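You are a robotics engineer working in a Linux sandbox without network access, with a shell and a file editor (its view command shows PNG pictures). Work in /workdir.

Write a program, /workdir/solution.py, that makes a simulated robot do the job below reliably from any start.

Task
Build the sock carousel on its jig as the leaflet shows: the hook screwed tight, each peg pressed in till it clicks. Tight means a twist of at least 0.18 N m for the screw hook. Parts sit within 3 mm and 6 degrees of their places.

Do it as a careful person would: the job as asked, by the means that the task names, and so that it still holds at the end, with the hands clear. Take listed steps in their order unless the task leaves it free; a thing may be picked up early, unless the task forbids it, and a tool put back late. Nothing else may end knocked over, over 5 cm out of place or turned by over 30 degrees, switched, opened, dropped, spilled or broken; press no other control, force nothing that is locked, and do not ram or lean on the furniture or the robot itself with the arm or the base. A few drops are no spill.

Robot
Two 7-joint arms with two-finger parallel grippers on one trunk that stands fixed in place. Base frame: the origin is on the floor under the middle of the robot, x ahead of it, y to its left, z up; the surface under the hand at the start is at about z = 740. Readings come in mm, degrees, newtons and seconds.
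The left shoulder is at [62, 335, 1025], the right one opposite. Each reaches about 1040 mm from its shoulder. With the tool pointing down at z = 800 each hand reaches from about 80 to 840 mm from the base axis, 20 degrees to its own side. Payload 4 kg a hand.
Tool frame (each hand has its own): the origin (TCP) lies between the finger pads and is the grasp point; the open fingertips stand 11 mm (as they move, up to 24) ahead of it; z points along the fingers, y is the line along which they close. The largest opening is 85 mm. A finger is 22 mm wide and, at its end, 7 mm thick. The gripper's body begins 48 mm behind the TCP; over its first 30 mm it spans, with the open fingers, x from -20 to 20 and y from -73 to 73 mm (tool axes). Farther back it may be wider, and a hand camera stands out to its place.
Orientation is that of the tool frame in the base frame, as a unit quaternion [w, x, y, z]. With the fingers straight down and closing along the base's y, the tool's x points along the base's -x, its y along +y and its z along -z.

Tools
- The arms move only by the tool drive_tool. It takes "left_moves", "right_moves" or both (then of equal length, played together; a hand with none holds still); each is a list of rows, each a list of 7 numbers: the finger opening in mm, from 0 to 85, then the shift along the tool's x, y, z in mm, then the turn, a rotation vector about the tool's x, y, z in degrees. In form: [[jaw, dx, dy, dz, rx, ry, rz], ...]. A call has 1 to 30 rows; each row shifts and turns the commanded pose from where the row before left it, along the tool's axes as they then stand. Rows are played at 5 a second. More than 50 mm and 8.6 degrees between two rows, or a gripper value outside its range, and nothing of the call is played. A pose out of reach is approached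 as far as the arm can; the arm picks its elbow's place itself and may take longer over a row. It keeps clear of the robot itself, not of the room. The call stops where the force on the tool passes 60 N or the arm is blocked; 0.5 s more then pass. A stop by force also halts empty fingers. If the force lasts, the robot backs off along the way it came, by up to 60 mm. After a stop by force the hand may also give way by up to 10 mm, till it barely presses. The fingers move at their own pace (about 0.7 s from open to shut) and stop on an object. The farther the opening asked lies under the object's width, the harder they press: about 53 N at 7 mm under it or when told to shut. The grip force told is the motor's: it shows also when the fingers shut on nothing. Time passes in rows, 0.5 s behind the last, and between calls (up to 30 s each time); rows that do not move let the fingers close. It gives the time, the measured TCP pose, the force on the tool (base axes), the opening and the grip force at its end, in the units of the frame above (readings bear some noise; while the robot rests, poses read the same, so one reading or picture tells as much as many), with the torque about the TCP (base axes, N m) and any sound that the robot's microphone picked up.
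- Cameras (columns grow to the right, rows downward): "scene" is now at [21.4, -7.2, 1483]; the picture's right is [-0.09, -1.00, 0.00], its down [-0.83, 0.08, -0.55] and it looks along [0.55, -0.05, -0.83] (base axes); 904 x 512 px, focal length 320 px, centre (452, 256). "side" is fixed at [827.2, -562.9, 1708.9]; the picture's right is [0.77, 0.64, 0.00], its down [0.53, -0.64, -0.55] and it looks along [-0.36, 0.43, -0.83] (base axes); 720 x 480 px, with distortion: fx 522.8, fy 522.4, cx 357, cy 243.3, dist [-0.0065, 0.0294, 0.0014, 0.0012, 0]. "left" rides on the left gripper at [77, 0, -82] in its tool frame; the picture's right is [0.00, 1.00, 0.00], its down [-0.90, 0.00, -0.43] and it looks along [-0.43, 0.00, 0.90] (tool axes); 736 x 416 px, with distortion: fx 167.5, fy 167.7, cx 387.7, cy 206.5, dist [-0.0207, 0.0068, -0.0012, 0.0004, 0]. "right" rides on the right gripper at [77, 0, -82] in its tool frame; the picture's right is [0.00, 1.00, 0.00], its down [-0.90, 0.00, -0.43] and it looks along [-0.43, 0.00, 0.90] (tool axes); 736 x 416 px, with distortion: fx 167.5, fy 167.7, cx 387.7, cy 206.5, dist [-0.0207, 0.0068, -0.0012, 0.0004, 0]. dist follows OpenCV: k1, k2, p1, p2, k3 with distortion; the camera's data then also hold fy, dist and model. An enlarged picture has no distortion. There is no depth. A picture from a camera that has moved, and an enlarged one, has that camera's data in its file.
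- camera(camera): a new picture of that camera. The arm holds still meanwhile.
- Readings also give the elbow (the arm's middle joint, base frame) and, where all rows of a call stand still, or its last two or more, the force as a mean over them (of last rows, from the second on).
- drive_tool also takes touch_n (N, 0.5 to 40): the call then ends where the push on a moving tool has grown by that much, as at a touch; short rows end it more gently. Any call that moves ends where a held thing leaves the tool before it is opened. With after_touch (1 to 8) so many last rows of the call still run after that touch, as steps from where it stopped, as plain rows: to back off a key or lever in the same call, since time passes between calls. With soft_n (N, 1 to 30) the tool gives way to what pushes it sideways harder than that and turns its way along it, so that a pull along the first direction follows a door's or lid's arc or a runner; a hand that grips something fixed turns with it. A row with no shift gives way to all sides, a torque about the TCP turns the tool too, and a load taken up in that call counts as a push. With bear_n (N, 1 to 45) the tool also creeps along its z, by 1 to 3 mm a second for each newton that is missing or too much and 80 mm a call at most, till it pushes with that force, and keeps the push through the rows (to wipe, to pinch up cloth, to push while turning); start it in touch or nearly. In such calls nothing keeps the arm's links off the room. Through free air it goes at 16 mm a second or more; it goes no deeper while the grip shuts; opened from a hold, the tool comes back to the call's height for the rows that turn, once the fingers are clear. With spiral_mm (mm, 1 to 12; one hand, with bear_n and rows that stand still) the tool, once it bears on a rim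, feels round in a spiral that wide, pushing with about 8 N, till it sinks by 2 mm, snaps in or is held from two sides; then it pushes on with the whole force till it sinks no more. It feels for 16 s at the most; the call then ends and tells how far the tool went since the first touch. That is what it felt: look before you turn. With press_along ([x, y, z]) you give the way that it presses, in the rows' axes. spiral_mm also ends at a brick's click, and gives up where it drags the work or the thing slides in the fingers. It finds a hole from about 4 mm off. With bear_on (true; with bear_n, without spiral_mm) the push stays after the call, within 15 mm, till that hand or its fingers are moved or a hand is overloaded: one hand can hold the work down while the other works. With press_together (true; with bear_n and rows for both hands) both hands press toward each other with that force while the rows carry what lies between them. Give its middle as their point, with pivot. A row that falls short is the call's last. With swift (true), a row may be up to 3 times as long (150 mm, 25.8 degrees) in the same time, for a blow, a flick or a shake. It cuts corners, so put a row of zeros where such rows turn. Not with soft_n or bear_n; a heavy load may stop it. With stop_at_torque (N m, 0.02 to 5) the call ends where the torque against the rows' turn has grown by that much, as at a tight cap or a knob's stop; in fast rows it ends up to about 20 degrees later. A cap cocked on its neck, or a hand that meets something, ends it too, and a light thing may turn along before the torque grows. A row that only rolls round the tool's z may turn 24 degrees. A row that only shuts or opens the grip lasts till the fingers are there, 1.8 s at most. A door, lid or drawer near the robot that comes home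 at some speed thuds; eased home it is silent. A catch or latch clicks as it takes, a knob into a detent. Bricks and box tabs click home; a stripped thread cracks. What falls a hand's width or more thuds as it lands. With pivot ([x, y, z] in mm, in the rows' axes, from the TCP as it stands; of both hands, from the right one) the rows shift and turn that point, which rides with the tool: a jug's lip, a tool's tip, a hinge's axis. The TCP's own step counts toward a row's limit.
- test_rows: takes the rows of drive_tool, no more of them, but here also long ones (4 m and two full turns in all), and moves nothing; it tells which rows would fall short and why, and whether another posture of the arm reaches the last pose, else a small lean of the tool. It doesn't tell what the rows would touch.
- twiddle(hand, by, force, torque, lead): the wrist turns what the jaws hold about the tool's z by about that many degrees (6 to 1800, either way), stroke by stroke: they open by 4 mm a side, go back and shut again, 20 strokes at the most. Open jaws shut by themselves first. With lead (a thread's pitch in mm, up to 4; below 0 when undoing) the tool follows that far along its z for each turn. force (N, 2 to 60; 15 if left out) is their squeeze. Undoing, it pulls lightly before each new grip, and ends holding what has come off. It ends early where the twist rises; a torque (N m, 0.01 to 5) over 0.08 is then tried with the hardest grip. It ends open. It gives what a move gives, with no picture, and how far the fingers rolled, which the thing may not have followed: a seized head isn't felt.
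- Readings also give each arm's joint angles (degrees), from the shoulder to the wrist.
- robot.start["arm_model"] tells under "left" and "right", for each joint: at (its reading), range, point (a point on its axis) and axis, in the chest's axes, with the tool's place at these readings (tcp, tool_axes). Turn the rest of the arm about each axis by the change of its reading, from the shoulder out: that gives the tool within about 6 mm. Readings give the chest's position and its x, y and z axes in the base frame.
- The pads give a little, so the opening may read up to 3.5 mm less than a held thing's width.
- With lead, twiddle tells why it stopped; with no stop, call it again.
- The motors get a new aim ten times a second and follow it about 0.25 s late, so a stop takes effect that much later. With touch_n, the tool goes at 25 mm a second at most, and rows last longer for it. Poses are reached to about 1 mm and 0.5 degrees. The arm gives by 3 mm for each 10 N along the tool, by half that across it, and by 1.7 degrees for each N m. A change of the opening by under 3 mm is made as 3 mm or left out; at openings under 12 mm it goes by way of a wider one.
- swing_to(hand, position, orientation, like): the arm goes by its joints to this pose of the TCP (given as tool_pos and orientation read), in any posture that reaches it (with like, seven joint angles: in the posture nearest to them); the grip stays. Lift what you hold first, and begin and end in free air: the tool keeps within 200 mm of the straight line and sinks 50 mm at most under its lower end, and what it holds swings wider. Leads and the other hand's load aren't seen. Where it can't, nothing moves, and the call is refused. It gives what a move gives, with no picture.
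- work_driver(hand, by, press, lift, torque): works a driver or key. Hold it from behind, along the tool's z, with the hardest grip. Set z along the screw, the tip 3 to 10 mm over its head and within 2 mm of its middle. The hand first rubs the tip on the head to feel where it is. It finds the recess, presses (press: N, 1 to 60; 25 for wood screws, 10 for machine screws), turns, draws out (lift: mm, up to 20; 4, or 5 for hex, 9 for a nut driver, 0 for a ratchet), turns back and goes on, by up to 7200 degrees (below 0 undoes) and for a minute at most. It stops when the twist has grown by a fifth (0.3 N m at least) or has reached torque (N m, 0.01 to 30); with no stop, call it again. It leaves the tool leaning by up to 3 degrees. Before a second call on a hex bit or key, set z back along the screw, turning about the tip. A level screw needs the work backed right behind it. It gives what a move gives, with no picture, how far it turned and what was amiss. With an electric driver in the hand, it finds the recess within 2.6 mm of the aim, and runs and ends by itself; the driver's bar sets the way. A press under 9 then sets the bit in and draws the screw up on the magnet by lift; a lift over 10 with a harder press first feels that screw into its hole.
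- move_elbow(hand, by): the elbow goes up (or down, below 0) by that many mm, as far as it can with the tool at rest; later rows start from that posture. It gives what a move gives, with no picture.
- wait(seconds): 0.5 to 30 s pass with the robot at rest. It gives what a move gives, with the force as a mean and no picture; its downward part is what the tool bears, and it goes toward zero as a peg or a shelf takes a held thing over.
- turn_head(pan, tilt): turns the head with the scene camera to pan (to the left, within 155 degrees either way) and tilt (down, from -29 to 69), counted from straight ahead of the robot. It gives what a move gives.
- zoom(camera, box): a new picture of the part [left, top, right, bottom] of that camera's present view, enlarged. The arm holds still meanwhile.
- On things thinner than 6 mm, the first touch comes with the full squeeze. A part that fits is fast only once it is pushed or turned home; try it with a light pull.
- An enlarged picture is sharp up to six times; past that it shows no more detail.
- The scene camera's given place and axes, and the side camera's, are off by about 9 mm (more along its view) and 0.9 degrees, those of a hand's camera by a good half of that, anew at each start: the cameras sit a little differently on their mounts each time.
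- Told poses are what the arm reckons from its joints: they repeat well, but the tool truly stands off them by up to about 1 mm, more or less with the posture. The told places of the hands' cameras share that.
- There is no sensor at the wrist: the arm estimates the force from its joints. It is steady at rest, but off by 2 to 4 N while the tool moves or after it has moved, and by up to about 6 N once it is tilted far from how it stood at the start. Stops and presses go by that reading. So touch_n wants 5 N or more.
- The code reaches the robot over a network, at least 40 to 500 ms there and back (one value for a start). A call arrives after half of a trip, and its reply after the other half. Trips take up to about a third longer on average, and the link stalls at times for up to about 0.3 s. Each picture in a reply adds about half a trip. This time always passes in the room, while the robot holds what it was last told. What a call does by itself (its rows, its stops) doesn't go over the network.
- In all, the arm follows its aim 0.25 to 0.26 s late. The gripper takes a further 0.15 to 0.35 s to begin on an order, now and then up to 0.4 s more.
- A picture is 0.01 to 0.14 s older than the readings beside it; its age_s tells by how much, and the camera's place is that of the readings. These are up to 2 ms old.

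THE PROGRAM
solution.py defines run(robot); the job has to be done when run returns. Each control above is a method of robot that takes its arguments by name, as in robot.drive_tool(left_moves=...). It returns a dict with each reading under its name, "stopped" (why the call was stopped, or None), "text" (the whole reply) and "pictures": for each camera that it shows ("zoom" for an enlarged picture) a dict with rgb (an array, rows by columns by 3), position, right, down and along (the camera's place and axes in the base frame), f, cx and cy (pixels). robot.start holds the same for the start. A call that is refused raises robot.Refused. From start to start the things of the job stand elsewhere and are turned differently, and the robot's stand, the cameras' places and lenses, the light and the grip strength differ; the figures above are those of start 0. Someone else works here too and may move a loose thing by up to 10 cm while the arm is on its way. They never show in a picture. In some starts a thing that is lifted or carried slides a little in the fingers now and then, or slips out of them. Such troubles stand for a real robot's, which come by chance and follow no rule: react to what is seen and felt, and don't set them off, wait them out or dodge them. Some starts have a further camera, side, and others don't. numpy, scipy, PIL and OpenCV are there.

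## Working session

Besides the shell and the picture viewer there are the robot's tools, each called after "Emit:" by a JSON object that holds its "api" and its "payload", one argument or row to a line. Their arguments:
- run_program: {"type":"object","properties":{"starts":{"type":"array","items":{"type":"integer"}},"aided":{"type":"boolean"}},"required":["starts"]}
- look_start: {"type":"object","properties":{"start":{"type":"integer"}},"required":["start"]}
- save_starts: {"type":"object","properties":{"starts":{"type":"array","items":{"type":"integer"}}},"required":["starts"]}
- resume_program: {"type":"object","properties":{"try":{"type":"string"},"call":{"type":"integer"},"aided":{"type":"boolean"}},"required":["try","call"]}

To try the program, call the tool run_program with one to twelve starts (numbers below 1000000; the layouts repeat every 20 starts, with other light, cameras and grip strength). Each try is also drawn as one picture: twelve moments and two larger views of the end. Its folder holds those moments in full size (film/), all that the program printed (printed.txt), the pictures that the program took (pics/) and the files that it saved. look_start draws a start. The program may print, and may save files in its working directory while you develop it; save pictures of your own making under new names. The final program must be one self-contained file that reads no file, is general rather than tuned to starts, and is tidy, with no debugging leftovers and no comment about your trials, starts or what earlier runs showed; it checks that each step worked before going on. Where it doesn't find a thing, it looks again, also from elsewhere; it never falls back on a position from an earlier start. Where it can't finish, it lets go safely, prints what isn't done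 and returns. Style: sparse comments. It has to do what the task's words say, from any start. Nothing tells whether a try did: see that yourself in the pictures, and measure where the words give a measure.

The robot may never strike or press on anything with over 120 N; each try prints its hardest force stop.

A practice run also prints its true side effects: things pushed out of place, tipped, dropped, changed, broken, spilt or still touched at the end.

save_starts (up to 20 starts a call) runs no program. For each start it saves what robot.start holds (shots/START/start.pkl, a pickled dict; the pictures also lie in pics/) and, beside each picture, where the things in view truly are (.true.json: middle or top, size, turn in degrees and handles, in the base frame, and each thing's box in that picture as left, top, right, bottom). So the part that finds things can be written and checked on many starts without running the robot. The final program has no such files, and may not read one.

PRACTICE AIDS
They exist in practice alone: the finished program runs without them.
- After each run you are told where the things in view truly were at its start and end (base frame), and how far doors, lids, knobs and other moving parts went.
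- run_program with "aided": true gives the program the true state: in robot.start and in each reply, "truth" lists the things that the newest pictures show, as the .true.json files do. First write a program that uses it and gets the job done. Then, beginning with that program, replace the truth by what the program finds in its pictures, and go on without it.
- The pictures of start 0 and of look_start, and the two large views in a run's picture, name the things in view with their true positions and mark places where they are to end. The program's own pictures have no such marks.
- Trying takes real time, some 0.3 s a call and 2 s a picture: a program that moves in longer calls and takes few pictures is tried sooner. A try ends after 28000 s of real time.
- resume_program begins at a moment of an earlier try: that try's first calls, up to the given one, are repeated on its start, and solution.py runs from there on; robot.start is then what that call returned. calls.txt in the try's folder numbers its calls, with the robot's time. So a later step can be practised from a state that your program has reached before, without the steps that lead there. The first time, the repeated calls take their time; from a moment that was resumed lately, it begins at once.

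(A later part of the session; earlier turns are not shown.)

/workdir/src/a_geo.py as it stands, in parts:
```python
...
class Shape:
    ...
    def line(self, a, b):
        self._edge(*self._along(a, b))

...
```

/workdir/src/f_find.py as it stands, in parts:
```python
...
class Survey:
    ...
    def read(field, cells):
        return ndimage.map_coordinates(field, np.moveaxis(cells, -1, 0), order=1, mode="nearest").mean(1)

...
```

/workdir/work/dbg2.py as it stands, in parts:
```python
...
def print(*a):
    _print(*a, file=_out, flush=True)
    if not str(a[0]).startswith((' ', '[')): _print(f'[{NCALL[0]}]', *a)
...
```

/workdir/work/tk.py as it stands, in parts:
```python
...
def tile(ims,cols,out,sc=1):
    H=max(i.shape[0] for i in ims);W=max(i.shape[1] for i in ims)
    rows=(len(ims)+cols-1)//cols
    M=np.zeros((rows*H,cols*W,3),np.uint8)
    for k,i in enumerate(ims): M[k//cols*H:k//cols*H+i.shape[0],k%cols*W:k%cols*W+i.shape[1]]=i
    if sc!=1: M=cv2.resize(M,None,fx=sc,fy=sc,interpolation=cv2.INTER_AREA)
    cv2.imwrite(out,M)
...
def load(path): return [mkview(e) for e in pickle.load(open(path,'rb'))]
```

```bash
cd /workdir; sed -n 380,710p src/h_job.py; cat src/y_run.py; cat work/dbg2.py; cat work/mk.sh
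```

```text
            if not easiest(self.takes(part, arms)) and easiest(self.takes(part)):
                self.set_down(self.fetch(lambda: (part, easiest(self.takes(part)))))

    def pass_on(self, giver, seat):
        """Gives the part to the other hand, in a grip that suits the seat. False where there is none."""
        taker, part = self.other(giver), giver.part
        plan, _ = self.best_pass(giver, giver.hold, self.seat_stances(taker, seat, seat.kind.grips))
        if plan is None:
            return False
        grip, (opening, jaw), pose = plan
        for hand, tool, back in ((giver, pose @ giver.hold.pose, 0), (taker, pose @ grip.pose, BACK)):
            if not self.travel(hand, tool @ shift(z=-back), tool @ shift(z=back - BACK), alone=hand is giver):
                hand.failed.append(tool)
                raise Blocked(f"the hands can't meet to pass the {part.kind.name}")
            taker.jaw = jaw
        self.check_held(giver)
        pose = giver.pose @ inv(giver.bias) @ inv(giver.hold.pose)
        view = taker.look(apply(pose, part.kind.shape.cloud)).behind(gripper_shape(giver.gap).moved(giver.pose))
        pose, share = fit([view], part.kind.shape, pose, (2, 2, 2, 1, 1, 1))
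        tool = pose @ grip.pose @ taker.bias
        near = share > 0.35 and taker.go(tool @ shift(z=10 - BACK)) and taker.go(tool, step=6, touch_n=8)
        if near:
            taker.grip(0)
        if not near or abs(taker.gap - grip.width) > 4:
            taker.release(jaw)
            taker.failed.append(tool)
            raise Mishap(f"the {taker.side} hand can't take the {part.kind.name}")
        taker.part, taker.hold, taker.misses = part, Grip(grip.pose, grip.width), 0
        giver.release(opening)
        giver.go(giver.aim @ shift(z=-BACK), step=12)
        self.park(giver)
        self.check_held(taker)
        return True


class Builder(Carrier):
    """Builds the parts in."""

    def locate(self, seat, stance):
        """The part's pose in the seat, corrected by a look at what carries it."""
        hand, goal, base = stance.hand, stance.pose, seat.base
        shape, T = (base.kind.shape, hand.jig @ base.place) if base else (JIG, hand.jig)
        views = [hand.look(apply(T, shape.cloud))]
        if base:
            views = self.masked(views, base)
        if len(views[0].visible(shape, T)[0]) < 40:
            return goal
        found, share = fit(views, shape, T, (2, 2, 0, 0, 0, 0 if shape is COVER else 3))
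        if share < 0.4:
            hand.failed.append(stance.tool)
            raise Mishap(f"the place for the {seat.kind.name} doesn't look as it should")
        if seat.kind.shape is ARM:
            pin = apply(goal, (-66, 0, 0))
            return shift(*apply(found @ inv(T), pin) - pin) @ goal
        return found @ inv(T) @ goal

    def insert(self, hand, seat, stance):
        """Lowers the held part into the seat, trying a little to each side where it catches."""
        kind = seat.kind
        self.approach(stance)
        for dx, dy in ((0, 0), (0, 0), (0, 0.8), (0, -0.8), (0.8, 0), (-0.8, 0)):
            self.check_held(hand)
            goal = self.locate(seat, stance)
            tool = goal @ shift(dx, dy) @ hand.hold.pose @ hand.bias
            hand.go(shift(z=stance.hover) @ tool @ inv(hand.pose) @ hand.aim, step=10)
            hand.settle(shift(z=kind.entry + 2) @ tool)
            hand.go(shift(z=-kind.entry - (3 if kind.shape is PEG else 5)) @ hand.aim,
                    step=max(1.5, kind.entry / 27), touch_n=7)
            height = (hand.pose - tool)[2, 3]
            if height < (kind.entry if kind.shape is HOOK else kind.slack):
                return goal
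            hand.rise(stance.hover - height, 6)
            hand.aim = hand.pose
        hand.misses += 1
        hand.failed.append(stance.tool)
        raise Mishap(f"the {kind.name} doesn't go in")

    def inspect(self, hand, seat, goal):
        if not sits(self.masked([hand.look(apply(goal, seat.kind.shape.cloud))], seat), seat.kind, goal):
            raise Mishap(f"the {seat.kind.name} doesn't seem to sit in its place")

    def fill(self, seat, parts=None):
        hand = self.holder() or self.fetch(partial(self.plan_pick, seat, parts))
        options = self.seat_stances(hand, seat, [hand.hold])
        if seat.kind.shape is HOOK:     # the first stroke needs the wrist's whole range
            options = [stance for stance in options if 115 < hand.posture(stance.tool)[2] < 150]
        stance = easiest(options)
        if hand.misses > 1 or (stance is None and not self.pass_on(hand, seat)):
            self.set_down(hand)
        elif stance:
            clicks = hand.clicks
            goal = self.insert(hand, seat, stance)
            if seat.kind.shape is HOOK:
                return self.screw(hand, seat, True)
            hand.release(stance.jaw)
            hand.rise(45)
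            self.inspect(hand, seat, goal)
            seat.fill(True)
            seat.done |= hand.clicks > clicks

    def fit_hook(self, seat):
        """Puts the hook on the stud and screws it down, or goes on where it already stands there."""
        for part in self.loose:
            T = inv(self.jig @ seat.place) @ part.pose
            if part.kind is seat.kind and np.hypot(*T[:2, 3]) < 5 and tilt(T) < 8 and abs(T[2, 3]) < 12:
                part.pose = self.jig @ seat.place @ shift(*T[:3, 3]) @ turn(z=heading(T))
                hand = self.grasp(lambda: (part, easiest(t for t in self.takes(part) if t.grip in RING_GRIPS)))
                return self.screw(hand, seat, T[2, 3] > 6)
        self.fill(seat)

    def twist(self, hand, angle, drop=0.0, **options):
        """Rolls the tool about its axis; clockwise from above is positive."""
        start, n = hand.aim, int(np.ceil(abs(angle) / (12 if options else 22.5)))
        return hand.go(*[start @ shift(z=drop * k / n) @ turn(z=angle * k / n) for k in range(1, n + 1)],
                       spin=24, **options)

    def regrip(self, hand, low):
        """Takes the hook's ring anew, by half turns, with the wrist's roll just above `low`."""
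        part, back = hand.part, (hand.posture(hand.aim)[2] - low) // 180 * 180
        if back:
            hand.release(62)
            self.twist(hand, back)
            hand.grip(0)
            hand.part, hand.hold.pose = part, hand.hold.pose @ turn(z=back)
            hand.check_hold()

    def tighten(self, hand):
        """Tightens the snug hook with the hub in the middle of its play on the key.

        Turning back drags the hub to one end of the play; a push keeps it in the middle afterward.
        """
        def must(moved):
            if not moved:
                raise Mishap("the hand was stopped while it turned the hook")

        self.regrip(hand, -115)
        must(self.twist(hand, -78) and self.twist(hand, 3.8))
        hand.pause()
        slack = hand.read("torque")[2]
        must(hand.go(hand.aim @ shift(z=9), step=3) and self.twist(hand, 40))
        for _ in range(18):
            must(self.twist(hand, 4))
            hand.pause()
            if hand.read("torque")[2] - slack > TIGHT:
                return True
        hand.rise(9)
        return False

    def screw(self, hand, seat, fresh):
        """Screws the hook, which the hand holds on the stud, down till it is tight."""
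        try:
            if fresh:
                hand.go(hand.aim @ shift(z=4.5), step=1.5)
                self.twist(hand, hand.posture(hand.aim)[2] + 95, 3)
            for _ in range(18):
                self.regrip(hand, -20)
                free = self.twist(hand, hand.posture(hand.aim)[2] + 95, 0.7, stop_at_torque=0.3)
                if not free and self.tighten(hand):
                    break
            else:
                raise Mishap("the hook doesn't get tight")
            yaw = heading(inv(hand.jig) @ hand.pose @ inv(hand.hold.pose))
        finally:
            hand.release(40)
            hand.rise(70)
        seat.place = shift(z=seat.place[2, 3]) @ turn(z=yaw)
        self.inspect(hand, seat, hand.jig @ seat.place)
        seat.fill(True)

    def press(self, seats):
        """Presses pegs home with shut fingertips. Of two, each hand holds the carousel down for the other."""
        options = [[stance for hand in self.hands
                    for stance in stances(hand, [hand.jig @ seat.place], THUMBS, self.room(hand, seat), 25)]
                   for seat in seats]
        chosen, _ = cheapest((sum(s.strain for s in group), partial(crowding, group), group)
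                             for group in product(*options) if len({s.hand for s in group}) == len(group))
        if chosen is None:
            raise Mishap(f"a {seats[0].kind.name} can't be reached to press it")
        hands, tops = [stance.hand for stance in chosen], {}
        for seat, stance, hand in zip(seats, chosen, hands):
            hand.jaw = 0.0
            self.approach(stance, alone=not tops)
            tops[hand] = self.locate(seat, stance) @ stance.grip.pose @ hand.bias
        for hand in hands:
            hand.go(shift(z=5) @ tops[hand] @ inv(hand.pose) @ hand.aim, step=6)
            hand.pause()
        unloaded = {hand: hand.force for hand in hands}
        pressing = [hand for hand, seat in zip(hands, seats) if not seat.done]
        due, full = self.clicks + len(pressing), set()
        self.together(hands, -10)
        for hand in pressing * 2:       # a click may come from the other hand's peg
            if self.clicks < due and hand not in full and self.push(hand, unloaded[hand], tops[hand]):
                full.add(hand)
        for seat in seats:
            seat.done |= self.clicks >= due or (seat.forced and len(full) == len(pressing))
            seat.forced |= len(full) == len(pressing)
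        self.together(hands, 40)
        if not all(seat.done for seat in seats):
            for stance in chosen:
                stance.hand.failed.append(stance.tool)
            raise Mishap(f"a {seats[0].kind.name} didn't click")

    @property
    def clicks(self):
        return sum(hand.clicks for hand in self.hands)

    def push(self, hand, unloaded, top):
        """Pushes a peg till a click. True where, with none, it bore more than any catch needs."""
        start, clicks, force = hand.aim, hand.clicks, np.zeros(3)
        while hand.clicks == clicks and force[2] < 49 and (start - hand.aim)[2, 3] < 45:
            if not hand.go(shift(*np.clip(force[:2] / 5, -1, 1), -3 if force[2] < 40 else -1.5) @ hand.aim):
                break
            hand.pause()
            force = hand.force - unloaded
        on_top = abs((hand.pose - top)[2, 3]) < 7
        hand.go(start, step=5)
        return on_top and force[2] > 45 and hand.clicks == clicks

    def together(self, hands, height):
        """Moves the hands up or down at once."""
        moves = {}
        for hand in hands:
            moves[f"{hand.side}_moves"], aims = hand.rows([shift(z=height * k / 6) @ hand.aim for k in range(1, 7)])
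            hand.aim = aims[-1]
        reply = self.robot.drive_tool(**moves)
        hands[0].clicks += clicks_in(reply)
        for hand in hands:
            hand.reply = reply
        if reply["stopped"]:
            raise Mishap("the hands were stopped at the pegs")

    def advance(self):
        """Takes the next step of the leaflet, the seats farthest from the pegs' hand first."""
        kind = next(seat.kind for seat in self.seats if not seat.done)
        shoulder = self.hands[int(self.rest[1, 3] < self.jig[1, 3])].shoulder
        todo = sorted((seat for seat in self.seats if seat.kind is kind and not seat.done),
                      key=lambda seat: -np.linalg.norm((self.jig @ seat.place)[:3, 3] - shoulder))
        empty, holder = [seat for seat in todo if not seat.filled], self.holder()
        if holder and (holder.part.kind is not kind or not empty):
            self.set_down(holder)
        elif kind.shape is HOOK:
            self.fit_hook(todo[0])
        elif kind.shape is not PEG:
            self.fill(todo[0])
        elif empty:
            self.fill_slot(todo, empty)
        elif kind is KINDS["red"]:
            self.press(todo[:1])
        else:
            alike = [seat for seat in self.seats if seat.kind is kind]
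            self.press([todo[0], min(alike, key=lambda seat: seat.place[:2, 3] @ todo[0].place[:2, 3])])

    def fill_slot(self, todo, empty):
        """A peg for a slot that is hard to serve goes by way of a near one, where the other hand takes it."""
        def cost(parts, seat):
            return direct([take for part in parts for take in self.takes(part)], self.gives(seat))[1]

        holder = self.holder()
        if holder:
            served = (seat for seat in empty if easiest(self.seat_stances(holder, seat, [holder.hold])))
            return self.fill(next(served, empty[0]))
        far, pegs = empty[0], [part for part in self.loose if part.kind is empty[0].kind]
        straight = cost(pegs, far)
        for near in todo[:todo.index(far):-1] if straight > 3 else ():
            part = Part(near.kind, self.jig @ near.place)
            was, near.filled = near.filled, False
            if cost([part], far) < straight - 1:
                if was:
                    self.loose.append(part)
                    return self.fill(far, [part])
                if cost(pegs, near) < 3:
                    return self.fill(near)
            near.filled = was
        return self.fill(far)

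    def withdraw(self):
        """Takes both hands out of the way, wherever they were stopped."""
        for hand in sorted(self.hands, key=lambda hand: bool(hand.part)):
            hand.pause()
            hand.aim = hand.pose
            hand.check_hold()
            if hand.pose[2, 3] < 1000:
                away = shift(z=40) @ hand.aim if hand.part else hand.aim @ shift(z=-BACK)
                hand.go(hand.within_reach(away), step=5, touch_n=12)
        for hand in sorted(self.hands, key=lambda hand: bool(hand.part)):
            self.park(hand)
            if not hand.part and hand.gap < 80:
                hand.grip(85)

    def build(self):
        astray, lost, best, attempts = True, True, 0, 0
        while not all(seat.done for seat in self.seats):
            progress = sum(seat.filled + seat.done for seat in self.seats)
            if progress > best:
                best, attempts, self.doubted = progress, 0, []
                for hand in self.hands:
                    hand.failed = []
            attempts += 1
            if attempts > PATIENCE:
                raise GiveUp("one step failed again and again")
            try:
                if astray:
                    self.withdraw()
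                if lost:
                    self.survey()
                    if not self.holder():
                        self.make_way()
                astray = lost = False
                self.advance()
            except (Mishap, self.robot.Refused) as mishap:
                print(f"Trying again: {mishap}.")
                astray, lost = True, lost or not isinstance(mishap, Blocked)
                if getattr(mishap, "spot", None) is not None:
                    self.doubted.append(mishap.spot)

    def finish(self):
        """Sets down what is still held and takes the hands away."""
        for _ in range(4):
            try:
                self.withdraw()
                if not self.holder():
                    return
                self.set_down(self.holder())
            except (Mishap, GiveUp, self.robot.Refused) as mishap:
                print(f"Clearing up: {mishap}.")


def run(robot):
    job = Builder(robot)
    try:
        job.build()
        print("The carousel is built.")
    except GiveUp as reason:
        print(f"Stopped: {reason}. Not done:", ", ".join(seat.kind.name for seat in job.seats if not seat.done))
    job.finish()


# ======== development only
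import pickle, time, traceback, os
np.set_printoptions(precision=2, suppress=True, linewidth=200)
VIEWS, FITS, STUDIES, TRUTH, JOB, LAST, REL, STATES = [], [], [], [], [], {}, {}, {}
def ps(T): return f"{T[:3,3]} rv{rotvec(T)}"
def dump(): pickle.dump(dict(views=VIEWS, fits=FITS, truth=TRUTH, states=STATES, studies=STUDIES), open('log2.pkl', 'wb'))
NCALL = [0]; SABOTAGE = True
_out = open('trace.txt', 'w'); _print = print
def print(*a):
    _print(*a, file=_out, flush=True)
    if not str(a[0]).startswith((' ', '[')): _print(f'[{NCALL[0]}]', *a)
NAMES = {'hub': 'carousel hub', 'arm': 'carousel arm', 'cover': 'hub cover', 'hook': 'screw hook', 'red peg': 'red', 'yellow peg': 'yellow'}
def _kn(k): return next(n for n in KINDS if KINDS[n] is k)
def _sh(s): return (s.solids, s.corners)
def _wrap():
    global fit, stray_pose, traces, sits
    z0, d0, f0, s0, tr0, si0 = Hand.zoom, Hand.drive, fit, stray_pose, traces, sits
    def zoom(self, middle, share):
        v = z0(self, middle, share); v.n = len(VIEWS)
        VIEWS.append(dict(png=cv2.imencode('.jpg', v.rgb, [1, 97])[1], f=v.f, centre=v.centre, told=v.told, pose=v.pose, solids=v.mask.solids, corners=v.mask.corners, side=self.side, gap=self.gap, call=NCALL[0], truth=LAST.get('truth')))
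        return v
    def drive(self, rows, **o):
        r = d0(self, rows, **o)
        st = str(r['stopped'])
        if r['stopped'] or r.get('heard') or 'out of reach' in r['text']:
            st = 'touch' if 'changed by as much' in st else 'torque' if 'torque grew' in st else st[:150]
            print(f"      [{NCALL[0]}] t{r['t']} {self.side} {self.pose[:3,3]} F{self.read('force')} gap {self.gap} heard {r.get('heard')} {'OUT OF REACH' if 'out of reach' in r['text'] else ''} {st}")
        return r
    def fit2(views, shape, T, spread=FLAT, reaches=FINE):
        T2, s = f0(views, shape, T, spread, reaches)
        who = [f.name for f in traceback.extract_stack()[-7:-1]]
        v = views[0]
        if not {'lying', 'refine', 'stray_pose'} & set(who):
            _, p, _ = v.visible(shape, T2)
            who = [w for w in who if w not in ('match', 'best_lie', 'sits', 'sits2', '<listcomp>', '<genexpr>')][-1]
            FITS.append(dict(view=v.n, who=who, T0=T, T=T2, share=s, px=v.project(apply(T2, p)).astype(np.float32)))
            e = sum(w.explained(shape, T2) for w in views)
            print(f"    v{v.n} {who} {ps(inv(T) @ T2)} {s:.2f} x {e[0] / (e[1] + 1e-6):.2f}")
        return T2, s
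    def stray(views, kind, spot, alike):
        t = time.time(); r = s0(views, kind, spot, alike)
        STUDIES.append(dict(what='stray', views=[(v.n, _sh(v.mask)) for v in views], kind=_kn(kind), spot=spot, alike=_sh(alike), r=r))
        tru = [(x['centre'], x['tilt']) for v in views for x in VIEWS[v.n]['truth'] or [] if x['name'].startswith(NAMES[kind.name])]
        tru = min(tru, key=lambda x: np.linalg.norm(spot - x[0]), default=None)
        print(f"  study#{len(STUDIES) - 1} {kind.name} v{views[0].n}.. spot {spot.round()} score {r[0]:.2f}", r[1] is not None and f"mid {apply(r[1], (kind.shape.cloud.min(0) + kind.shape.cloud.max(0)) / 2)} tilt {tilt(r[1]):.0f}", 'true', tru, f'{time.time() - t:.0f}s')
        return r
    def traces2(views, colour, alike):
        r = tr0(views, colour, alike)
        STUDIES.append(dict(what='traces', views=[(v.n, _sh(v.mask)) for v in views], colour=colour, alike=_sh(alike), r=r))
        print(f"  traces#{len(STUDIES) - 1} {colour}", [x.round().tolist() for x in r])
        return r
    Hand.zoom, Hand.drive, fit, stray_pose, traces = zoom, drive, fit2, stray, traces2
    def traced(cls, name, after=None):
        f = getattr(cls, name)
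        def g(self, *a, **k):
            tag = ' '.join(x.side if isinstance(x, Hand) else x.kind.name + (f'#{self.seats.index(x)}' if isinstance(x, Seat) else '') if hasattr(x, 'kind') else '' for x in a)
            print(f"[{NCALL[0]}] t{LAST.get('t')} {name} {tag}")
            r = f(self, *a, **k)
            if after: after(self, r, *a)
            return r
        setattr(cls, name, g)
    traced(Bench, 'survey', lambda j, r: print('   ', [(p.kind.name, *p.pose[:3, 3].round().astype(int).tolist(), round(tilt(p.pose))) for p in j.loose if p.lie or tilt(p.pose) > 5 or p.kind.shape is not PEG], ''.join(p.kind.name[0] for p in j.loose if p.kind.shape is PEG), 'missing', [k.name for k in j.missing()]))
    traced(Bench, 'review', lambda j, r: print('   ', ''.join('.fD'[s.filled + s.done] for s in j.seats)))
    traced(Bench, 'calibrate', lambda j, r, h: print('   mount', ps(h.mount), 'jig', ps(inv(j.jig) @ h.jig)))
    traced(Carrier, 'grasp', lambda j, h, *a: print('    pick', h.side, h.part.kind.name, h.pose[:3, 3], 'gap', h.read('finger_gap'), 'lean', round(tilt(h.pose @ FLIP)), 'posture', np.round(h.posture(h.pose))))
    traced(Builder, 'insert', lambda j, r, h, *a: print('    miss', (h.pose - r @ h.hold.pose @ h.bias)[:3, 3], 'F', h.force, 'posture', np.round(h.posture(h.pose))))
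    for n in ('pass_on', 'set_down'): traced(Carrier, n)
    traced(Builder, 'screw'); traced(Builder, 'press')
    sw = Hand.swing
    def swing(self, T, j):
        a = self.read('joint angles'); sw(self, T, j); print('  swing', self.side, a, '->', self.read('joint angles'), self.reply['stopped'])
    Hand.swing = swing
    t0 = Builder.twist
    def twist(self, hand, angle, *a, **k):
        r = t0(self, hand, angle, *a, **k)
        if angle > 0: print(f"      twist {angle:.0f} {hand.pose[:3,3]} F{hand.force} Tz {hand.read('torque')[2]} j7 {hand.read('joint angles')[6]} gap {hand.read('finger_gap')} elbow {hand.read('elbow')}")
        return r
    Builder.twist = twist
_wrap()
def tpose(r, side):
    w, x, y, z = r[side + '_orientation']; T = shift(*r[side + '_tool_pos']); T[:3, :3] = Rotation.from_quat([x, y, z, w]).as_matrix(); return T
def watch(r, name):
    TRUTH.append(dict(call=NCALL[0], t=r.get('t'), left=tpose(r, 'left'), right=tpose(r, 'right'), gaps=(r['left_finger_gap'], r['right_finger_gap']), truth=r['truth']))
    for h in JOB[0].hands:
        if not h.part: REL.pop(h.side, None); continue
        T = tpose(r, h.side)
        c = [t for t in r['truth'] if t['name'].startswith(NAMES[h.part.kind.name])]
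        if not c: continue
        e = apply(T @ inv(h.hold.pose), (h.part.kind.shape.cloud.min(0) + h.part.kind.shape.cloud.max(0)) / 2)
        t = min(c, key=lambda t: np.linalg.norm(e - t['centre'])); q = apply(inv(T), t['centre'])
        if h.side in REL and np.linalg.norm(q - REL[h.side]) > 2.2: print(f"      TRUTH [{NCALL[0]}] {h.side} {t['name']} in hand {REL[h.side]} -> {q} at {t['centre']} tilt {t['tilt']} gap {r[h.side + '_finger_gap']}"); REL[h.side] = q
        REL.setdefault(h.side, q)
def _pp(p): return p and (_kn(p.kind), p.pose, p.kind.lies.index(p.lie) if p.lie else None)
def state(j):
    return pickle.loads(pickle.dumps(dict(jig=j.jig, rest=j.rest, leaflet=j.leaflet, seats=[(s.filled, s.done, s.place) for s in j.seats], loose=[_pp(p) for p in j.loose], doubted=j.doubted,
        hands=[dict(mount=h.mount, bias=h.bias, jig=h.jig, jaw=h.jaw, part=_pp(h.part), hold=h.part and (h.hold.pose, h.hold.width), lens={k: h.lens[k] for k in ('f', 'cx', 'cy')}) for h in j.hands])))
for _n in ('advance', 'withdraw'):
    def _w(f):
        def g(self, *a): STATES[NCALL[0]] = state(self); return f(self, *a)
        return g
    setattr(Builder, _n, _w(getattr(Builder, _n)))
_init = Bench.__init__
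def _i(self, robot): _init(self, robot); JOB.append(self)
Bench.__init__ = _i
KNOWN = [1692.5, 1672.7, 1613.5, 1613.6, 1659.7, 1679.1, 1718.5, 1693.1, 1664.7, 1680.0, 1660.8, 1686.6, 1713.0, 1671.3, 1698.2, 1660.8, 1642.6, 1395.3, 1478.7, 1563.4]
SAB = dict(on=False, left=0, part=None, rows=None)
def sabotage(k):
    """test drops: the fingers are opened on the way"""
    h = JOB[0].holder()
    if not SAB['on'] or not h or f'{h.side}_moves' not in k: return
    rng = SAB['rng']
    if SAB['part'] is not h.part:
        SAB['part'], SAB['rows'] = h.part, None
        if SAB['left'] and rng.random() < SAB_P[h.part.kind.name]: SAB['rows'] = int(rng.integers(*SAB_ROWS)) + 3 * (h.part.kind.shape is PEG)
    if SAB['rows'] is None: return
    rows = k[f'{h.side}_moves'] = [list(r) for r in k[f'{h.side}_moves']]
    if 'touch_n' in k: SAB['rows'] = None; return
    if SAB['rows'] < len(rows):
        for r in rows[SAB['rows']:]: r[0] = min(85, h.hold.width + 25)
        print(f'SABOTAGE {h.part.kind.name} row {SAB["rows"]}/{len(rows)} from {h.pose[:3, 3]}'); SAB['rows'] = None; SAB['left'] -= 1
        h.jaw = rows[-1][0]; SAB['fell'] = h
    else: SAB['rows'] -= len(rows)
_ch = Hand.check_hold
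def _check(self):
    if SAB.get('fell') is self:
        SAB['fell'] = None; self.grip(0)
    _ch(self)
Hand.check_hold = _check
SAB_P = {'hub': .3, 'arm': .08, 'cover': .3, 'hook': .4, 'red peg': .15, 'yellow peg': .15}; SAB_ROWS = (0, 6)
class Spy:
    def __init__(self, robot): self._r = robot; self.start = robot.start; self.Refused = robot.Refused
    def __getattr__(self, name):
        f = getattr(self._r, name)
        def g(**k):
            NCALL[0] += 1
            if name == 'drive_tool' and JOB: sabotage(k)
            r = f(**k)
            LAST.update({x: r[x] for x in ('t', 'truth') if x in r})
            if 'truth' in r and 'left_tool_pos' in r and JOB: watch(r, name)
            if name == 'test_rows' and 'would fall short' in r['text']: print('      TEST', r['text'][:260].replace('\n', ' '))
            return r
        return g
_run = run
def run(robot):
    t = time.time()
    sig = round(float(np.sum(robot.start['pictures']['left']['position'])), 1)
    if SABOTAGE and sig not in KNOWN: SAB.update(on=True, left=3, rng=np.random.default_rng(int(sig * 10)))
    try: _run(Spy(robot))
    finally: dump(); print(f'real {time.time() - t:.0f}s robot {LAST.get("t")} calls {NCALL[0]} views {len(VIEWS)}')
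#!/bin/bash
cd /workdir; cat src/[a-y]_*.py "$@" > solution.py; python -c "compile(open('solution.py').read(),'s','exec')"; wc -l solution.py
```

```bash
cd /workdir; ls; ls work; cat work/mkset.py work/t23.py work/t24.py work/t25.py work/sm.py work/sv.py; ls tries 2>/dev/null | tail -30
```

```text
bak
pics
runs
shots
solution.py
src
start0
work
a.png
b.png
c1.py
c2.py
cal0.pkl
col.py
dbg.py
dbg2.py
dev.py
e1.py
e2.py
e3.py
e4.py
e5.py
e5a.py
e6.py
e7.py
e8.py
e9.py
ed.py
f1.py
f2.py
f3.py
f4.py
f5.py
f6.py
g1.py
ik.py
layouts.pkl
m0.png
m1.png
mk.sh
mkset.py
mo.py
mont.py
o.png
p1.py
p2.py
probe.py
s1.py
set.pkl
sm.py
st.py
sv.py
t1.py
t2.py
t20.py
t21.py
t22.py
t23.py
t24.py
t25.py
t3.py
t4.py
t5.py
t6.py
t7.py
tk.py
tq.py
tr.py
undef.py
worlds.pkl
# collects views with kind, prior pose and truth
exec(open('/workdir/work/tk.py').read())
import re
NAMES = {'hub': 'carousel hub', 'arm': 'carousel arm', 'cover': 'hub cover', 'hook': 'screw hook', 'red': 'red', 'yellow': 'yellow'}
def rigid(A,B):
    a,b=A.mean(0),B.mean(0); R,_=Rotation.align_vectors(B-b,A-a); T=np.eye(4); T[:3,:3]=R.as_matrix(); T[:3,3]=b-R.apply(a); return T
out=[]
for run in sorted(g for a in sys.argv[1:] for g in glob.glob(f'runs/{a}*')):
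    L=pickle.load(open(run+'/log2.pkl','rb')); lines=open(run+'/trace.txt').read().split('\n'); seen=set()
    for i,l in enumerate(lines):
        m=re.match(r'\s+v(\d+) (\w+) ',l)
        if not m or m[2] not in('sight','check_held','inspect','pass_on') or m[1] in seen: continue
        seen.add(m[1]); n=int(m[1]); who=m[2]; k=None
        for l2 in (lines[i:i+14] if who=='sight' else lines[i::-1]):
            m2=re.match(r'\s+pick \w+ (\w+)',l2)
            if m2: k=m2[1]; break
        if not k: continue
        e=dict(L['views'][n]); f=[f for f in L['fits'] if f['view']==n][0]; sh=KINDS[k].shape
        if who=='check_held':
            N=len(sh.corners)
            if len(e['corners'])!=7+N: continue
            T=rigid(np.vstack(sh.corners),np.vstack(e['corners'][7:])); e['solids']=e['solids'][:7]; e['corners']=e['corners'][:7]
        else: T=f['T0']
        out.append(dict(run=run[5:],n=n,who=who,kind=k,T=T,e=e,truth=[t for t in e['truth'] if t['name'].startswith(NAMES[k])],fit=f))
pickle.dump(out,open('work/set.pkl','wb')); print(len(out)); print(out[5]['truth'])
exec(open('/workdir/work/tk.py').read())
from multiprocessing import Pool
S=[s for s in pickle.load(open('work/set.pkl','rb')) if s['who']=='check_held' and s['kind'] in sys.argv[1].split(',')]
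S=S[::int(sys.argv[2])]
def one(s):
    k=KINDS[s['kind']]; v=mkview(s['e']); mid=(k.shape.cloud.min(0)+k.shape.cloud.max(0))/2
    t=min(s['truth'],key=lambda t:np.linalg.norm(apply(s['T'],mid)-t['centre'])); out=[]
    def err(P): return [*((apply(P,mid)-t['centre'])@v.tool[:3,:3]),tilt(P)-t['tilt']]
    for slide in (0,4.5):
        P=shift(z=slide)@s['T']; held=k.shape.moved(inv(v.tool)@P)
        for w in (v,v.keyed(k.colour)):
            T,sh=fit([w],held,v.tool,(1.5,0.7,4,1,4,2)); e=w.explained(held,T)
            out.append(err(T@inv(v.tool)@P)+[sh,e[0]/(e[1]+1e-6)])
    return err(s['T']),out
with Pool(2) as p: R=p.map(one,S)
E0=np.array([r[0] for r in R]); A=np.array([r[1] for r in R]); good=(np.linalg.norm(E0[:,:3],axis=1)<5)&(np.abs(E0[:,3])<4)
print(len(S),good.sum(),'prior',np.percentile(np.abs(E0[good]),[50,90,100],axis=0).T.round(1).tolist())
for i,nm in enumerate(('plain','keyed','plain slid','keyed slid')):
    a=A[good,i]; print(nm,np.percentile(np.abs(a[:,:4]),[50,90,98,100],axis=0).T.round(1).tolist(),'share',np.percentile(a[:,4],[0,2,10,50]).round(2),'expl',np.percentile(a[:,5],[0,2,10,50]).round(2),'bias',np.median(a[:,:4],axis=0))
    w=np.argsort(-np.linalg.norm(a[:,:4],axis=1))[:4]; G=[s for s,g in zip(S,good) if g]; print('    ',[(G[j]['run'],G[j]['n']) for j in w])
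for j in np.flatnonzero(~good)[:14]: print(S[j]['run'],S[j]['n'],E0[j].round(1),'plain',A[j,0].round(2),'keyed',A[j,1].round(2))
exec(open('/workdir/work/tk.py').read())
from multiprocessing import Pool
S=[s for s in pickle.load(open('work/set.pkl','rb')) if s['who']=='check_held' and s['kind'] in sys.argv[1].split(',')]
S=S[::int(sys.argv[2])]
def iou(v,shape,T,colour):
    key=np.maximum(ramp(v.tints[colour],.1,.5),0*v.glare)
    own=shape.outline(lambda p:v.project(apply(T,p)),v.size)>0
    free=(v.mask.outline(v.project,v.size)==0)
    w=np.maximum(key,1-v.glare)
    return (key*own).sum()/((own*free*w).sum()+(key*own*~free).sum()+(key*~own).sum()+1)
def one(s):
    k=KINDS[s['kind']]; v=mkview(s['e']); mid=(k.shape.cloud.min(0)+k.shape.cloud.max(0))/2
    t=min(s['truth'],key=lambda t:np.linalg.norm(apply(s['T'],mid)-t['centre'])); out=[]
    def err(P): return [*((apply(P,mid)-t['centre'])@v.tool[:3,:3]),tilt(P)-t['tilt']]
    e0=err(s['T'])
    if np.linalg.norm(e0[:3])>5 or abs(e0[3])>4: return None
    w=v.keyed(k.colour); held=k.shape.moved(inv(v.tool)@s['T'])
    for x,z,a in product((0,-5,5),(0,-5,5),(0,-10,10)):
        T,sh=fit([w],held,v.tool@shift(z=20)@nudge((x,0,z,0,a,0))@shift(z=-20),(1.5,0.7,4,1,4,2)); e=w.explained(held,T); n=len(w.visible(held,T)[0])
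        out.append([np.linalg.norm(np.subtract(err(T@inv(v.tool)@s['T']),e0)),sh,e[0],e[1],n,iou(v,held,T,k.colour)])
    return out
with Pool(2) as p: R=np.array([r for r in p.map(one,S) if r])
err,sh,e0,e1,n,io=np.moveaxis(R,2,0)
for nm,c in dict(old=sh*np.sqrt(np.minimum(e0/(e1*.5+1e-6),1)),share=sh,count=n*(2*sh-1),count2=n*(sh-.6),expl=e0*sh,expl2=e0*sh**2,iou=io,iou_sh=io*sh,iou2_sh=io**2*sh,iou4_sh=io**4*sh).items():
    x=err[np.arange(len(err)),c.argmax(1)]; print(nm,np.percentile(x,[50,80,90,97,100]).round(1))
print(len(err))
exec(open('/workdir/work/tk.py').read())
from multiprocessing import Pool
S=[s for s in pickle.load(open('work/set.pkl','rb')) if s['who']==sys.argv[1] and s['kind'] in ('red','yellow')][::int(sys.argv[2])]
def one(s):
    k=KINDS[s['kind']]; v=mkview(s['e']); mid=(k.shape.cloud.min(0)+k.shape.cloud.max(0))/2
    L=pickle.load(open(f"runs/{s['run']}/log2.pkl",'rb')); st=L['states'][max(c for c in L['states'] if c<=s['e']['call'])]
    if s['who']=='sight':
        P=min((p[1] for p in st['loose'] if p[0]==s['kind']),key=lambda P:np.linalg.norm(apply(P,PEG.cloud.mean(0))-s['T'][:3,3]),default=None)
        if P is None or tilt(P)>10 or np.linalg.norm(apply(P,PEG.cloud.mean(0))-s['T'][:3,3])>8: return None
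        v.mask.add(REST,st['rest']); spread=(10,10,1.5,0,0,10); R=FINE
    else:
        P=s['T']; jig=st['hands'][s['e']['side']=='right']['jig']; v.mask.add(JIG,jig,False)
        for x in st['seats'][1:5]: v.mask.add(ARM,jig@x[2],False)
        spread=(2,2,3,2,2,4); R=(6,*FINE)
    t=min(s['truth'],key=lambda t:np.linalg.norm(apply(P,mid)-t['centre'])); out=[]
    for d in ((0,0),(3,3),(-3,-3)):
      for w in (v,v.keyed(k.colour)):
        T,sh=fit([w],PEG,P@shift(*d),spread,R); e=w.explained(PEG,T)
        out.append([*((apply(T,mid)-t['centre'])@P[:3,:3]),wrap(heading(T)-t['yaw'],180),sh,e[0]/(e[1]+1e-6),colour_share([v],PEG,T,k.colour)])
    return (s['run'],s['n']),out
with Pool(2) as p: R=[r for r in p.map(one,S) if r]
A=np.array([r[1] for r in R]); print(len(A))
for i,nm in enumerate(('plain','keyed')*3):
    a=A[:,i]; print(nm,np.percentile(np.abs(a[:,:4]),[50,90,98,100],axis=0).T.round(1).tolist(),'share',np.percentile(a[:,4],[0,2,10,50]).round(2),'expl',np.percentile(a[:,5],[0,2,10,50]).round(2),'col',np.percentile(a[:,6],[0,2]).round(2),[R[j][0] for j in np.argsort(a[:,4])[:2]])
# usage: sm.py run:v[r] ... : show views of several runs with their FIRST fit
exec(open('/workdir/work/tk.py').read())
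ims=[]
for a in sys.argv[1:]:
    r,a=a.split(':'); L=pickle.load(open(glob.glob(f'/workdir/runs/{r}')[0]+'/log2.pkl','rb'))
    n=int(a.rstrip('r')); e=L['views'][n]; im=cv2.imdecode(e['png'],1)[:,:,::-1].copy()
    fs=[f for f in L['fits'] if f['view']==n]
    if fs and not a.endswith('r'):
        f=fs[0]
        for u in f['px']: cv2.circle(im,tuple(np.round(u*16).astype(int)),12,(255,0,255),-1,cv2.LINE_AA,4)
        cv2.putText(im,f"{f['who']} {f['share']:.2f}",(200,20),0,.6,(0,0,255),2)
    cv2.putText(im,r+':'+str(n),(5,20),0,.6,(0,0,255),2)
    ims.append(im)
tile(ims,1 if len(ims)==1 else 2 if len(ims)<=6 else 3,'/workdir/work/o.png',1 if len(ims)<=4 else .75)
# usage: sv.py run v1 v2 ... : show views with their fits
exec(open('/workdir/work/tk.py').read())
run=glob.glob(f'/workdir/runs/{sys.argv[1]}*')[0]
L=pickle.load(open(run+'/log2.pkl','rb'))
ims=[]
for a in sys.argv[2:]:
    n=int(a.rstrip('r')); e=L['views'][n]; im=cv2.imdecode(e['png'],1)[:,:,::-1].copy()
    fs=[f for f in L['fits'] if f['view']==n]
    if fs and not a.endswith('r'):
        f=max(fs,key=lambda f:f['share'])
        for u in f['px']: cv2.circle(im,tuple(np.round(u*16).astype(int)),12,(255,0,255),-1,cv2.LINE_AA,4)
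        cv2.putText(im,f"{f['who']} {f['share']:.2f}",(60,20),0,.6,(0,0,255),2)
    cv2.putText(im,str(n),(5,20),0,.6,(0,0,255),2)
    ims.append(im)
tile(ims,1 if len(ims)==1 else 2 if len(ims)<=6 else 3,'/workdir/work/o.png',1 if len(ims)<=6 else .75)
```

```bash
cd /workdir; cat work/tk.py; ls runs | tail -40; python - <<'E'
import pickle
S=pickle.load(open('work/set.pkl','rb'))
a=[s for s in S if s['kind']=='arm' and s['who']=='sight']
print(len(a), [(s['run'],s['n']) for s in a[:6]], a[0]['truth'][0])
print([(s['run'],s['n']) for s in a if s['run']=='033_start32'])
E
```

```text
import sys,glob,pickle,json,os
for f in sorted(glob.glob('/workdir/src/[a-y]_*.py')): exec(compile(open(f).read(),f,'exec'))
np.set_printoptions(precision=2, suppress=True, linewidth=200)
def draw(view,items,sc=1.0,reach=None):
    im=cv2.resize(view.rgb[:,:,::-1],None,fx=sc,fy=sc,interpolation=cv2.INTER_CUBIC).copy()
    for shape,T in items:
        _,p,t=view.visible(shape,T)
        for u in view.project(apply(T,p)):
            cv2.circle(im,tuple(np.round(((u+.5)*sc-.5)*16).astype(int)),12,(255,0,255),-1,cv2.LINE_AA,4)
    return im
def tile(ims,cols,out,sc=1):
    H=max(i.shape[0] for i in ims);W=max(i.shape[1] for i in ims)
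    rows=(len(ims)+cols-1)//cols
    M=np.zeros((rows*H,cols*W,3),np.uint8)
    for k,i in enumerate(ims): M[k//cols*H:k//cols*H+i.shape[0],k%cols*W:k%cols*W+i.shape[1]]=i
    if sc!=1: M=cv2.resize(M,None,fx=sc,fy=sc,interpolation=cv2.INTER_AREA)
    cv2.imwrite(out,M)
def ps(T): return f"{T[:3,3]} rv{rotvec(T)}"
def fitdims(build,dims,free,stage,nv,spread,reaches):
    """stage(v)-> list of (view,T); joint fit of dims"""
    dims=dict(dims); v=np.zeros(nv); spread=np.r_[spread,np.full(len(free),3.)]
    for reach in reaches:
        sh=build(**dims); pairs=[]
        for view,T in stage(v):
            idx,p,t=view.visible(sh,T)
            pairs.append((idx,apply(inv(T),view.eye),*view.find_edges(apply(T,p),t@T[:3,:3].T,reach)))
        weight=np.concatenate([p[-1] for p in pairs])
        def mis(u,s): return np.concatenate([((view.project(apply(T,s.edges(eye)[0][idx]))-px)*n).sum(1) for (view,T),(idx,eye,px,n,_) in zip(stage(u),pairs)])
        m=mis(v,sh); J=[(mis(v+.01*e,sh)-m)/.01 for e in np.eye(nv)]
        for k in free:
            for eps in (1e-4,-1e-4):
                s2=build(**{**dims,k:dims[k]+eps})
                if len(s2.points)==len(sh.points) and len(s2.cores)==len(sh.cores): break
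            J.append((mis(v,s2)-m)/eps)
        J=np.stack(J,1); left=m
        for soft in (reach,reach/2,reach/4,reach/4):
            w=weight/(1+(left/soft)**2)**2/.25
            st=-np.linalg.solve(J.T@(J*w[:,None])+np.diag(spread**-2.),J.T@(w*m)+np.r_[v,np.zeros(len(free))]/spread**2); left=m+J@st
        v=v+st[:nv]
        for k,x in zip(free,st[nv:]): dims[k]+=x
    stage(v)
    print('median miss',np.median(np.abs(left[weight>.3])),'share',np.mean((weight>.15)&(np.abs(left)<.4)))
    print({k:round(float(x),2) for k,x in dims.items()})
    return v,dims
class FH:
    def __init__(self,mount=np.eye(4)): self.mount=mount
def mkview(e):
    C=e['told']; rgb=e['rgb'] if 'rgb' in e else cv2.imdecode(e['png'],1)
    v=View(dict(rgb=rgb,f=e['f'],cx=e['centre'][0]+.5,cy=e['centre'][1]+.5,right=C[:3,0],down=C[:3,1],along=C[:3,2],position=C[:3,3]),FH(inv(C)@e['pose']))
    v.mask.solids=list(e['solids']); v.mask.corners=list(e.get('corners',[])); v.mask=v.mask if 'corners' in e else Shape().add(gripper_shape(85,False),v.tool); v.e=e; v.tag=e.get('tag'); return v
def load(path): return [mkview(e) for e in pickle.load(open(path,'rb'))]
023_start0
024_start0
025_start0
026_start0
027_start0
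028_start0
029_start0
030_start0
031_start1
031_start2
031_start3
031_start4
031_start5
031_start6
031_start7
031_start8
032_start10
032_start11
032_start12
032_start13
032_start15
032_start17
032_start18
032_start19
032_start4
032_start5
032_start7
032_start9
033_start0
033_start11
033_start14
033_start16
033_start17
033_start18
033_start19
033_start21
033_start22
033_start23
033_start32
033_start5
176 [('032_start10', 24), ('032_start10', 25), ('032_start10', 30), ('032_start10', 31), ('032_start10', 36), ('032_start10', 37)] {'name': 'carousel arm', 'centre': [256.0, 386.0, 746.0], 'size': [150.0, 20.0, 12.0], 'yaw': -144.0, 'tilt': 0, 'foot_top_z': [740.0, 752.0]}
[('033_start32', 24), ('033_start32', 25), ('033_start32', 37), ('033_start32', 38), ('033_start32', 39), ('033_start32', 44), ('033_start32', 45), ('033_start32', 46), ('033_start32', 51), ('033_start32', 52), ('033_start32', 57), ('033_start32', 58), ('033_start32', 59)]
```

```bash
cd /workdir; sed -n 1,140p runs/033_start32/trace.txt | cut -c1-190 | grep -n -E "v(24|25|26|27|28|29|3[0-9]) |pick|pass_on|Trying|survey" | head -70; python work/sm.py 033_start32:24 033_start32:25r 033_start32:37r 033_start32:38r
```

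```text
2:[7] t22.4 survey 
17:    pick left hub [586.2 168.6 763.5] gap 58.0 lean 0 posture [551.  46.  -9.]
26:    v24 sight [ 0.61 -0.49  0.  ] rv[ 0.    0.   -0.02] 0.88 x 0.94
27:    v24 sight [-0.31  0.45  0.  ] rv[0.   0.   0.03] 0.63 x 0.64
28:    v24 sight [ 0.69 -0.49  0.  ] rv[ 0.    0.   -0.02] 0.87 x 0.88
29:    v24 sight [-0.31  0.45  0.  ] rv[0.   0.   0.03] 0.72 x 0.60
30:    v25 sight [0.28 0.22 0.  ] rv[ 0.    0.   -0.02] 0.71 x 0.88
31:    v25 sight [ 1.8  -0.43  0.  ] rv[0.   0.   0.26] 0.51 x 0.59
32:    pick left arm [430.1 516.7 767.5] gap 20.0 lean 0 posture [414.  28. -25.]
34:Trying again: the arm isn't in the left hand.
35:[100] t149.7 survey 
37:    v30 review [-0.57 -0.48 -0.68] rv[ 0.15  0.45 -0.11] 0.57 x 0.90
38:    v30 review [-1.68  0.61  0.42] rv[-1.34 -1.81  0.59] 0.07 x 0.53
39:    v30 review [-1.7   0.18 -0.42] rv[ 0.4  -1.    0.22] 0.09 x 0.56
40:    v30 review [-0.77 -0.38 -0.93] rv[-0.63 -0.94  0.01] 0.08 x 0.58
41:    v30 review [-0.53 -0.91 -0.15] rv[ 0.58 -1.36 -1.02] 0.10 x 0.54
45:    v37 sight [ 0.49 -0.47  0.  ] rv[ 0.   0.  -0.1] 0.85 x 0.93
46:    v37 sight [-0.44  0.46  0.  ] rv[ 0.    0.   -0.07] 0.62 x 0.67
47:    v37 sight [ 0.9  -0.47  0.  ] rv[ 0.    0.   -0.09] 0.88 x 0.88
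48:    v37 sight [-1.62  0.45  0.  ] rv[ 0.    0.   -0.06] 0.72 x 0.62
49:    v38 sight [ 2.12 -0.8   0.  ] rv[ 0.    0.   -0.05] 0.88 x 0.98
50:    v38 sight [-2.57  0.8   0.  ] rv[ 0.    0.   -0.09] 0.63 x 0.62
51:    v38 sight [ 2.14 -0.8   0.  ] rv[ 0.    0.   -0.05] 0.86 x 0.83
52:    v38 sight [-2.58  0.8   0.  ] rv[ 0.    0.   -0.08] 0.72 x 0.59
53:    v39 sight [0.76 0.56 0.  ] rv[0.   0.   0.09] 0.90 x 0.93
54:    v39 sight [-0.9  -0.41  0.  ] rv[0.   0.   0.19] 0.64 x 0.55
55:    pick right arm [302.  301.1 767.7] gap 20.0 lean 9 posture [667.  63. -82.]
73:    pick left arm [443.6 408.1 767.6] gap 20.0 lean 0 posture [ 391.   25. -134.]
88:    pick left arm [429.1 517.3 767.8] gap 20.0 lean 0 posture [411.  27. -25.]
106:    pick left arm [292.7 497.9 769.9] gap 20.0 lean 17 posture [352.  34.  33.]
108:[220] t336.7 pass_on left arm#3
110:Trying again: the right hand was stopped on its way.
112:[233] t364.8 survey 
120:[268] t405.7 pass_on left arm#3
123:Trying again: the right hand was stopped on its way.
125:[283] t445.9 survey 
133:[318] t487.6 pass_on left arm#3
135:    v84 pass_on [-0.9  -2.74  0.96] rv[ 0.37 -0.79 -0.01] 0.72 x 0.91
```

View /workdir/work/o.png

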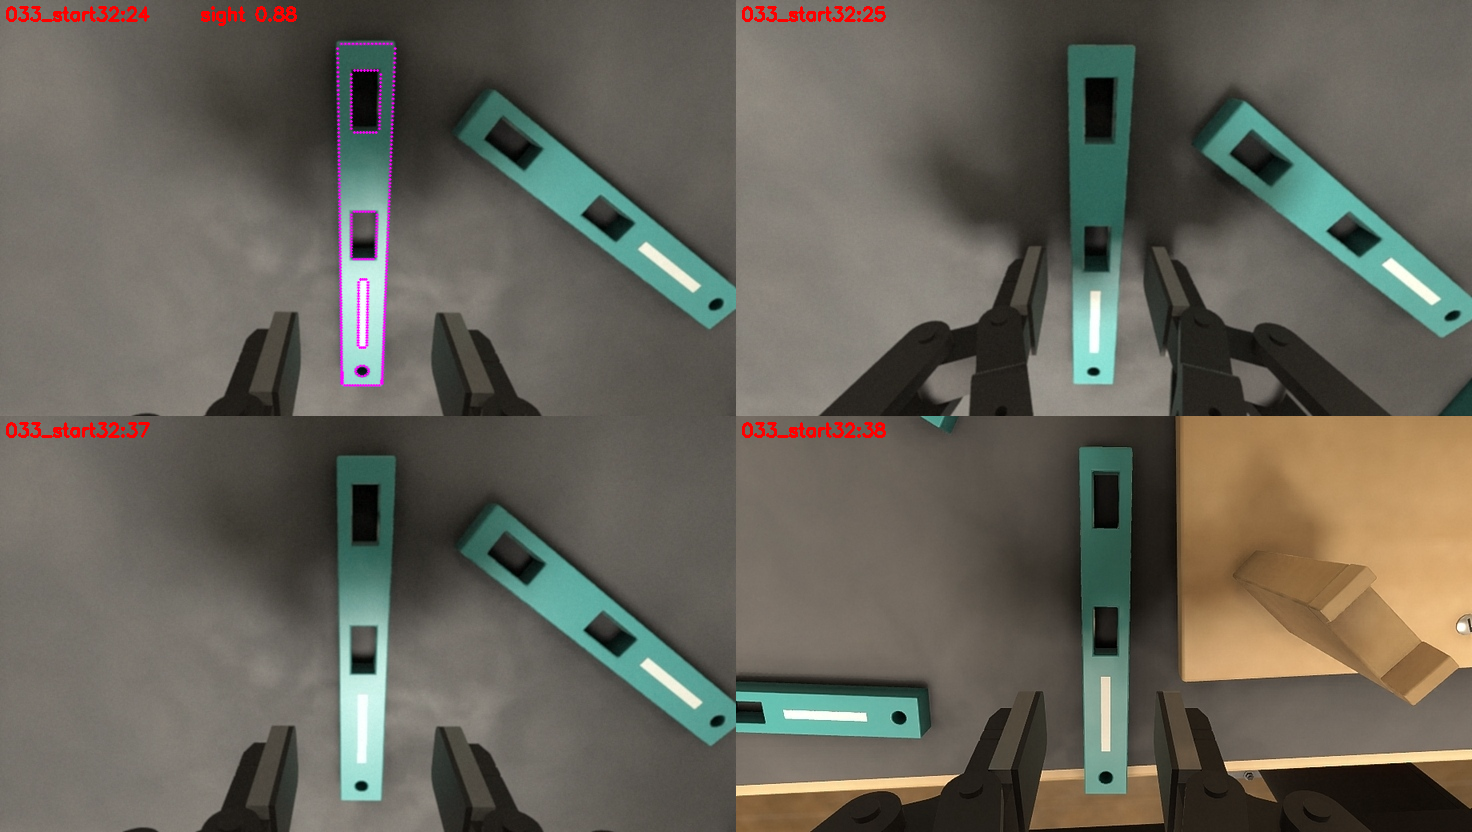

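```bash
cd /workdir; ls shots | head -50; cat > work/t26.py <<'E'
exec(open('/workdir/work/tk.py').read())
ims=[]
for n in range(20):
    s=pickle.load(open(f'shots/{n}/start.pkl','rb')); p=s['pictures']['scene']; im=p['rgb'][:,:,::-1].copy()
    R=np.c_[p['right'],p['down'],p['along']]
    def pr(P):
        q=(np.array(P,float)-p['position'])@R; return tuple(np.round(q[:2]/q[2]*p['f']+[p['cx'],p['cy']]).astype(int))
    for y,c in ((700,(0,0,255)),(-700,(0,0,255))):
        cv2.line(im,pr((200,y,740)),pr((950,y,740)),c,1)
    cv2.line(im,pr((950,700,740)),pr((950,-700,740)),(0,0,255),1)
    cv2.putText(im,str(n),(5,30),0,1,(0,0,255),2)
    ims.append(im)
tile(ims,4,'work/o.png',.55)
E
python work/t26.py
```

```text
0
1
10
11
12
13
14
15
16
17
18
19
2
3
4
5
6
7
8
9
```

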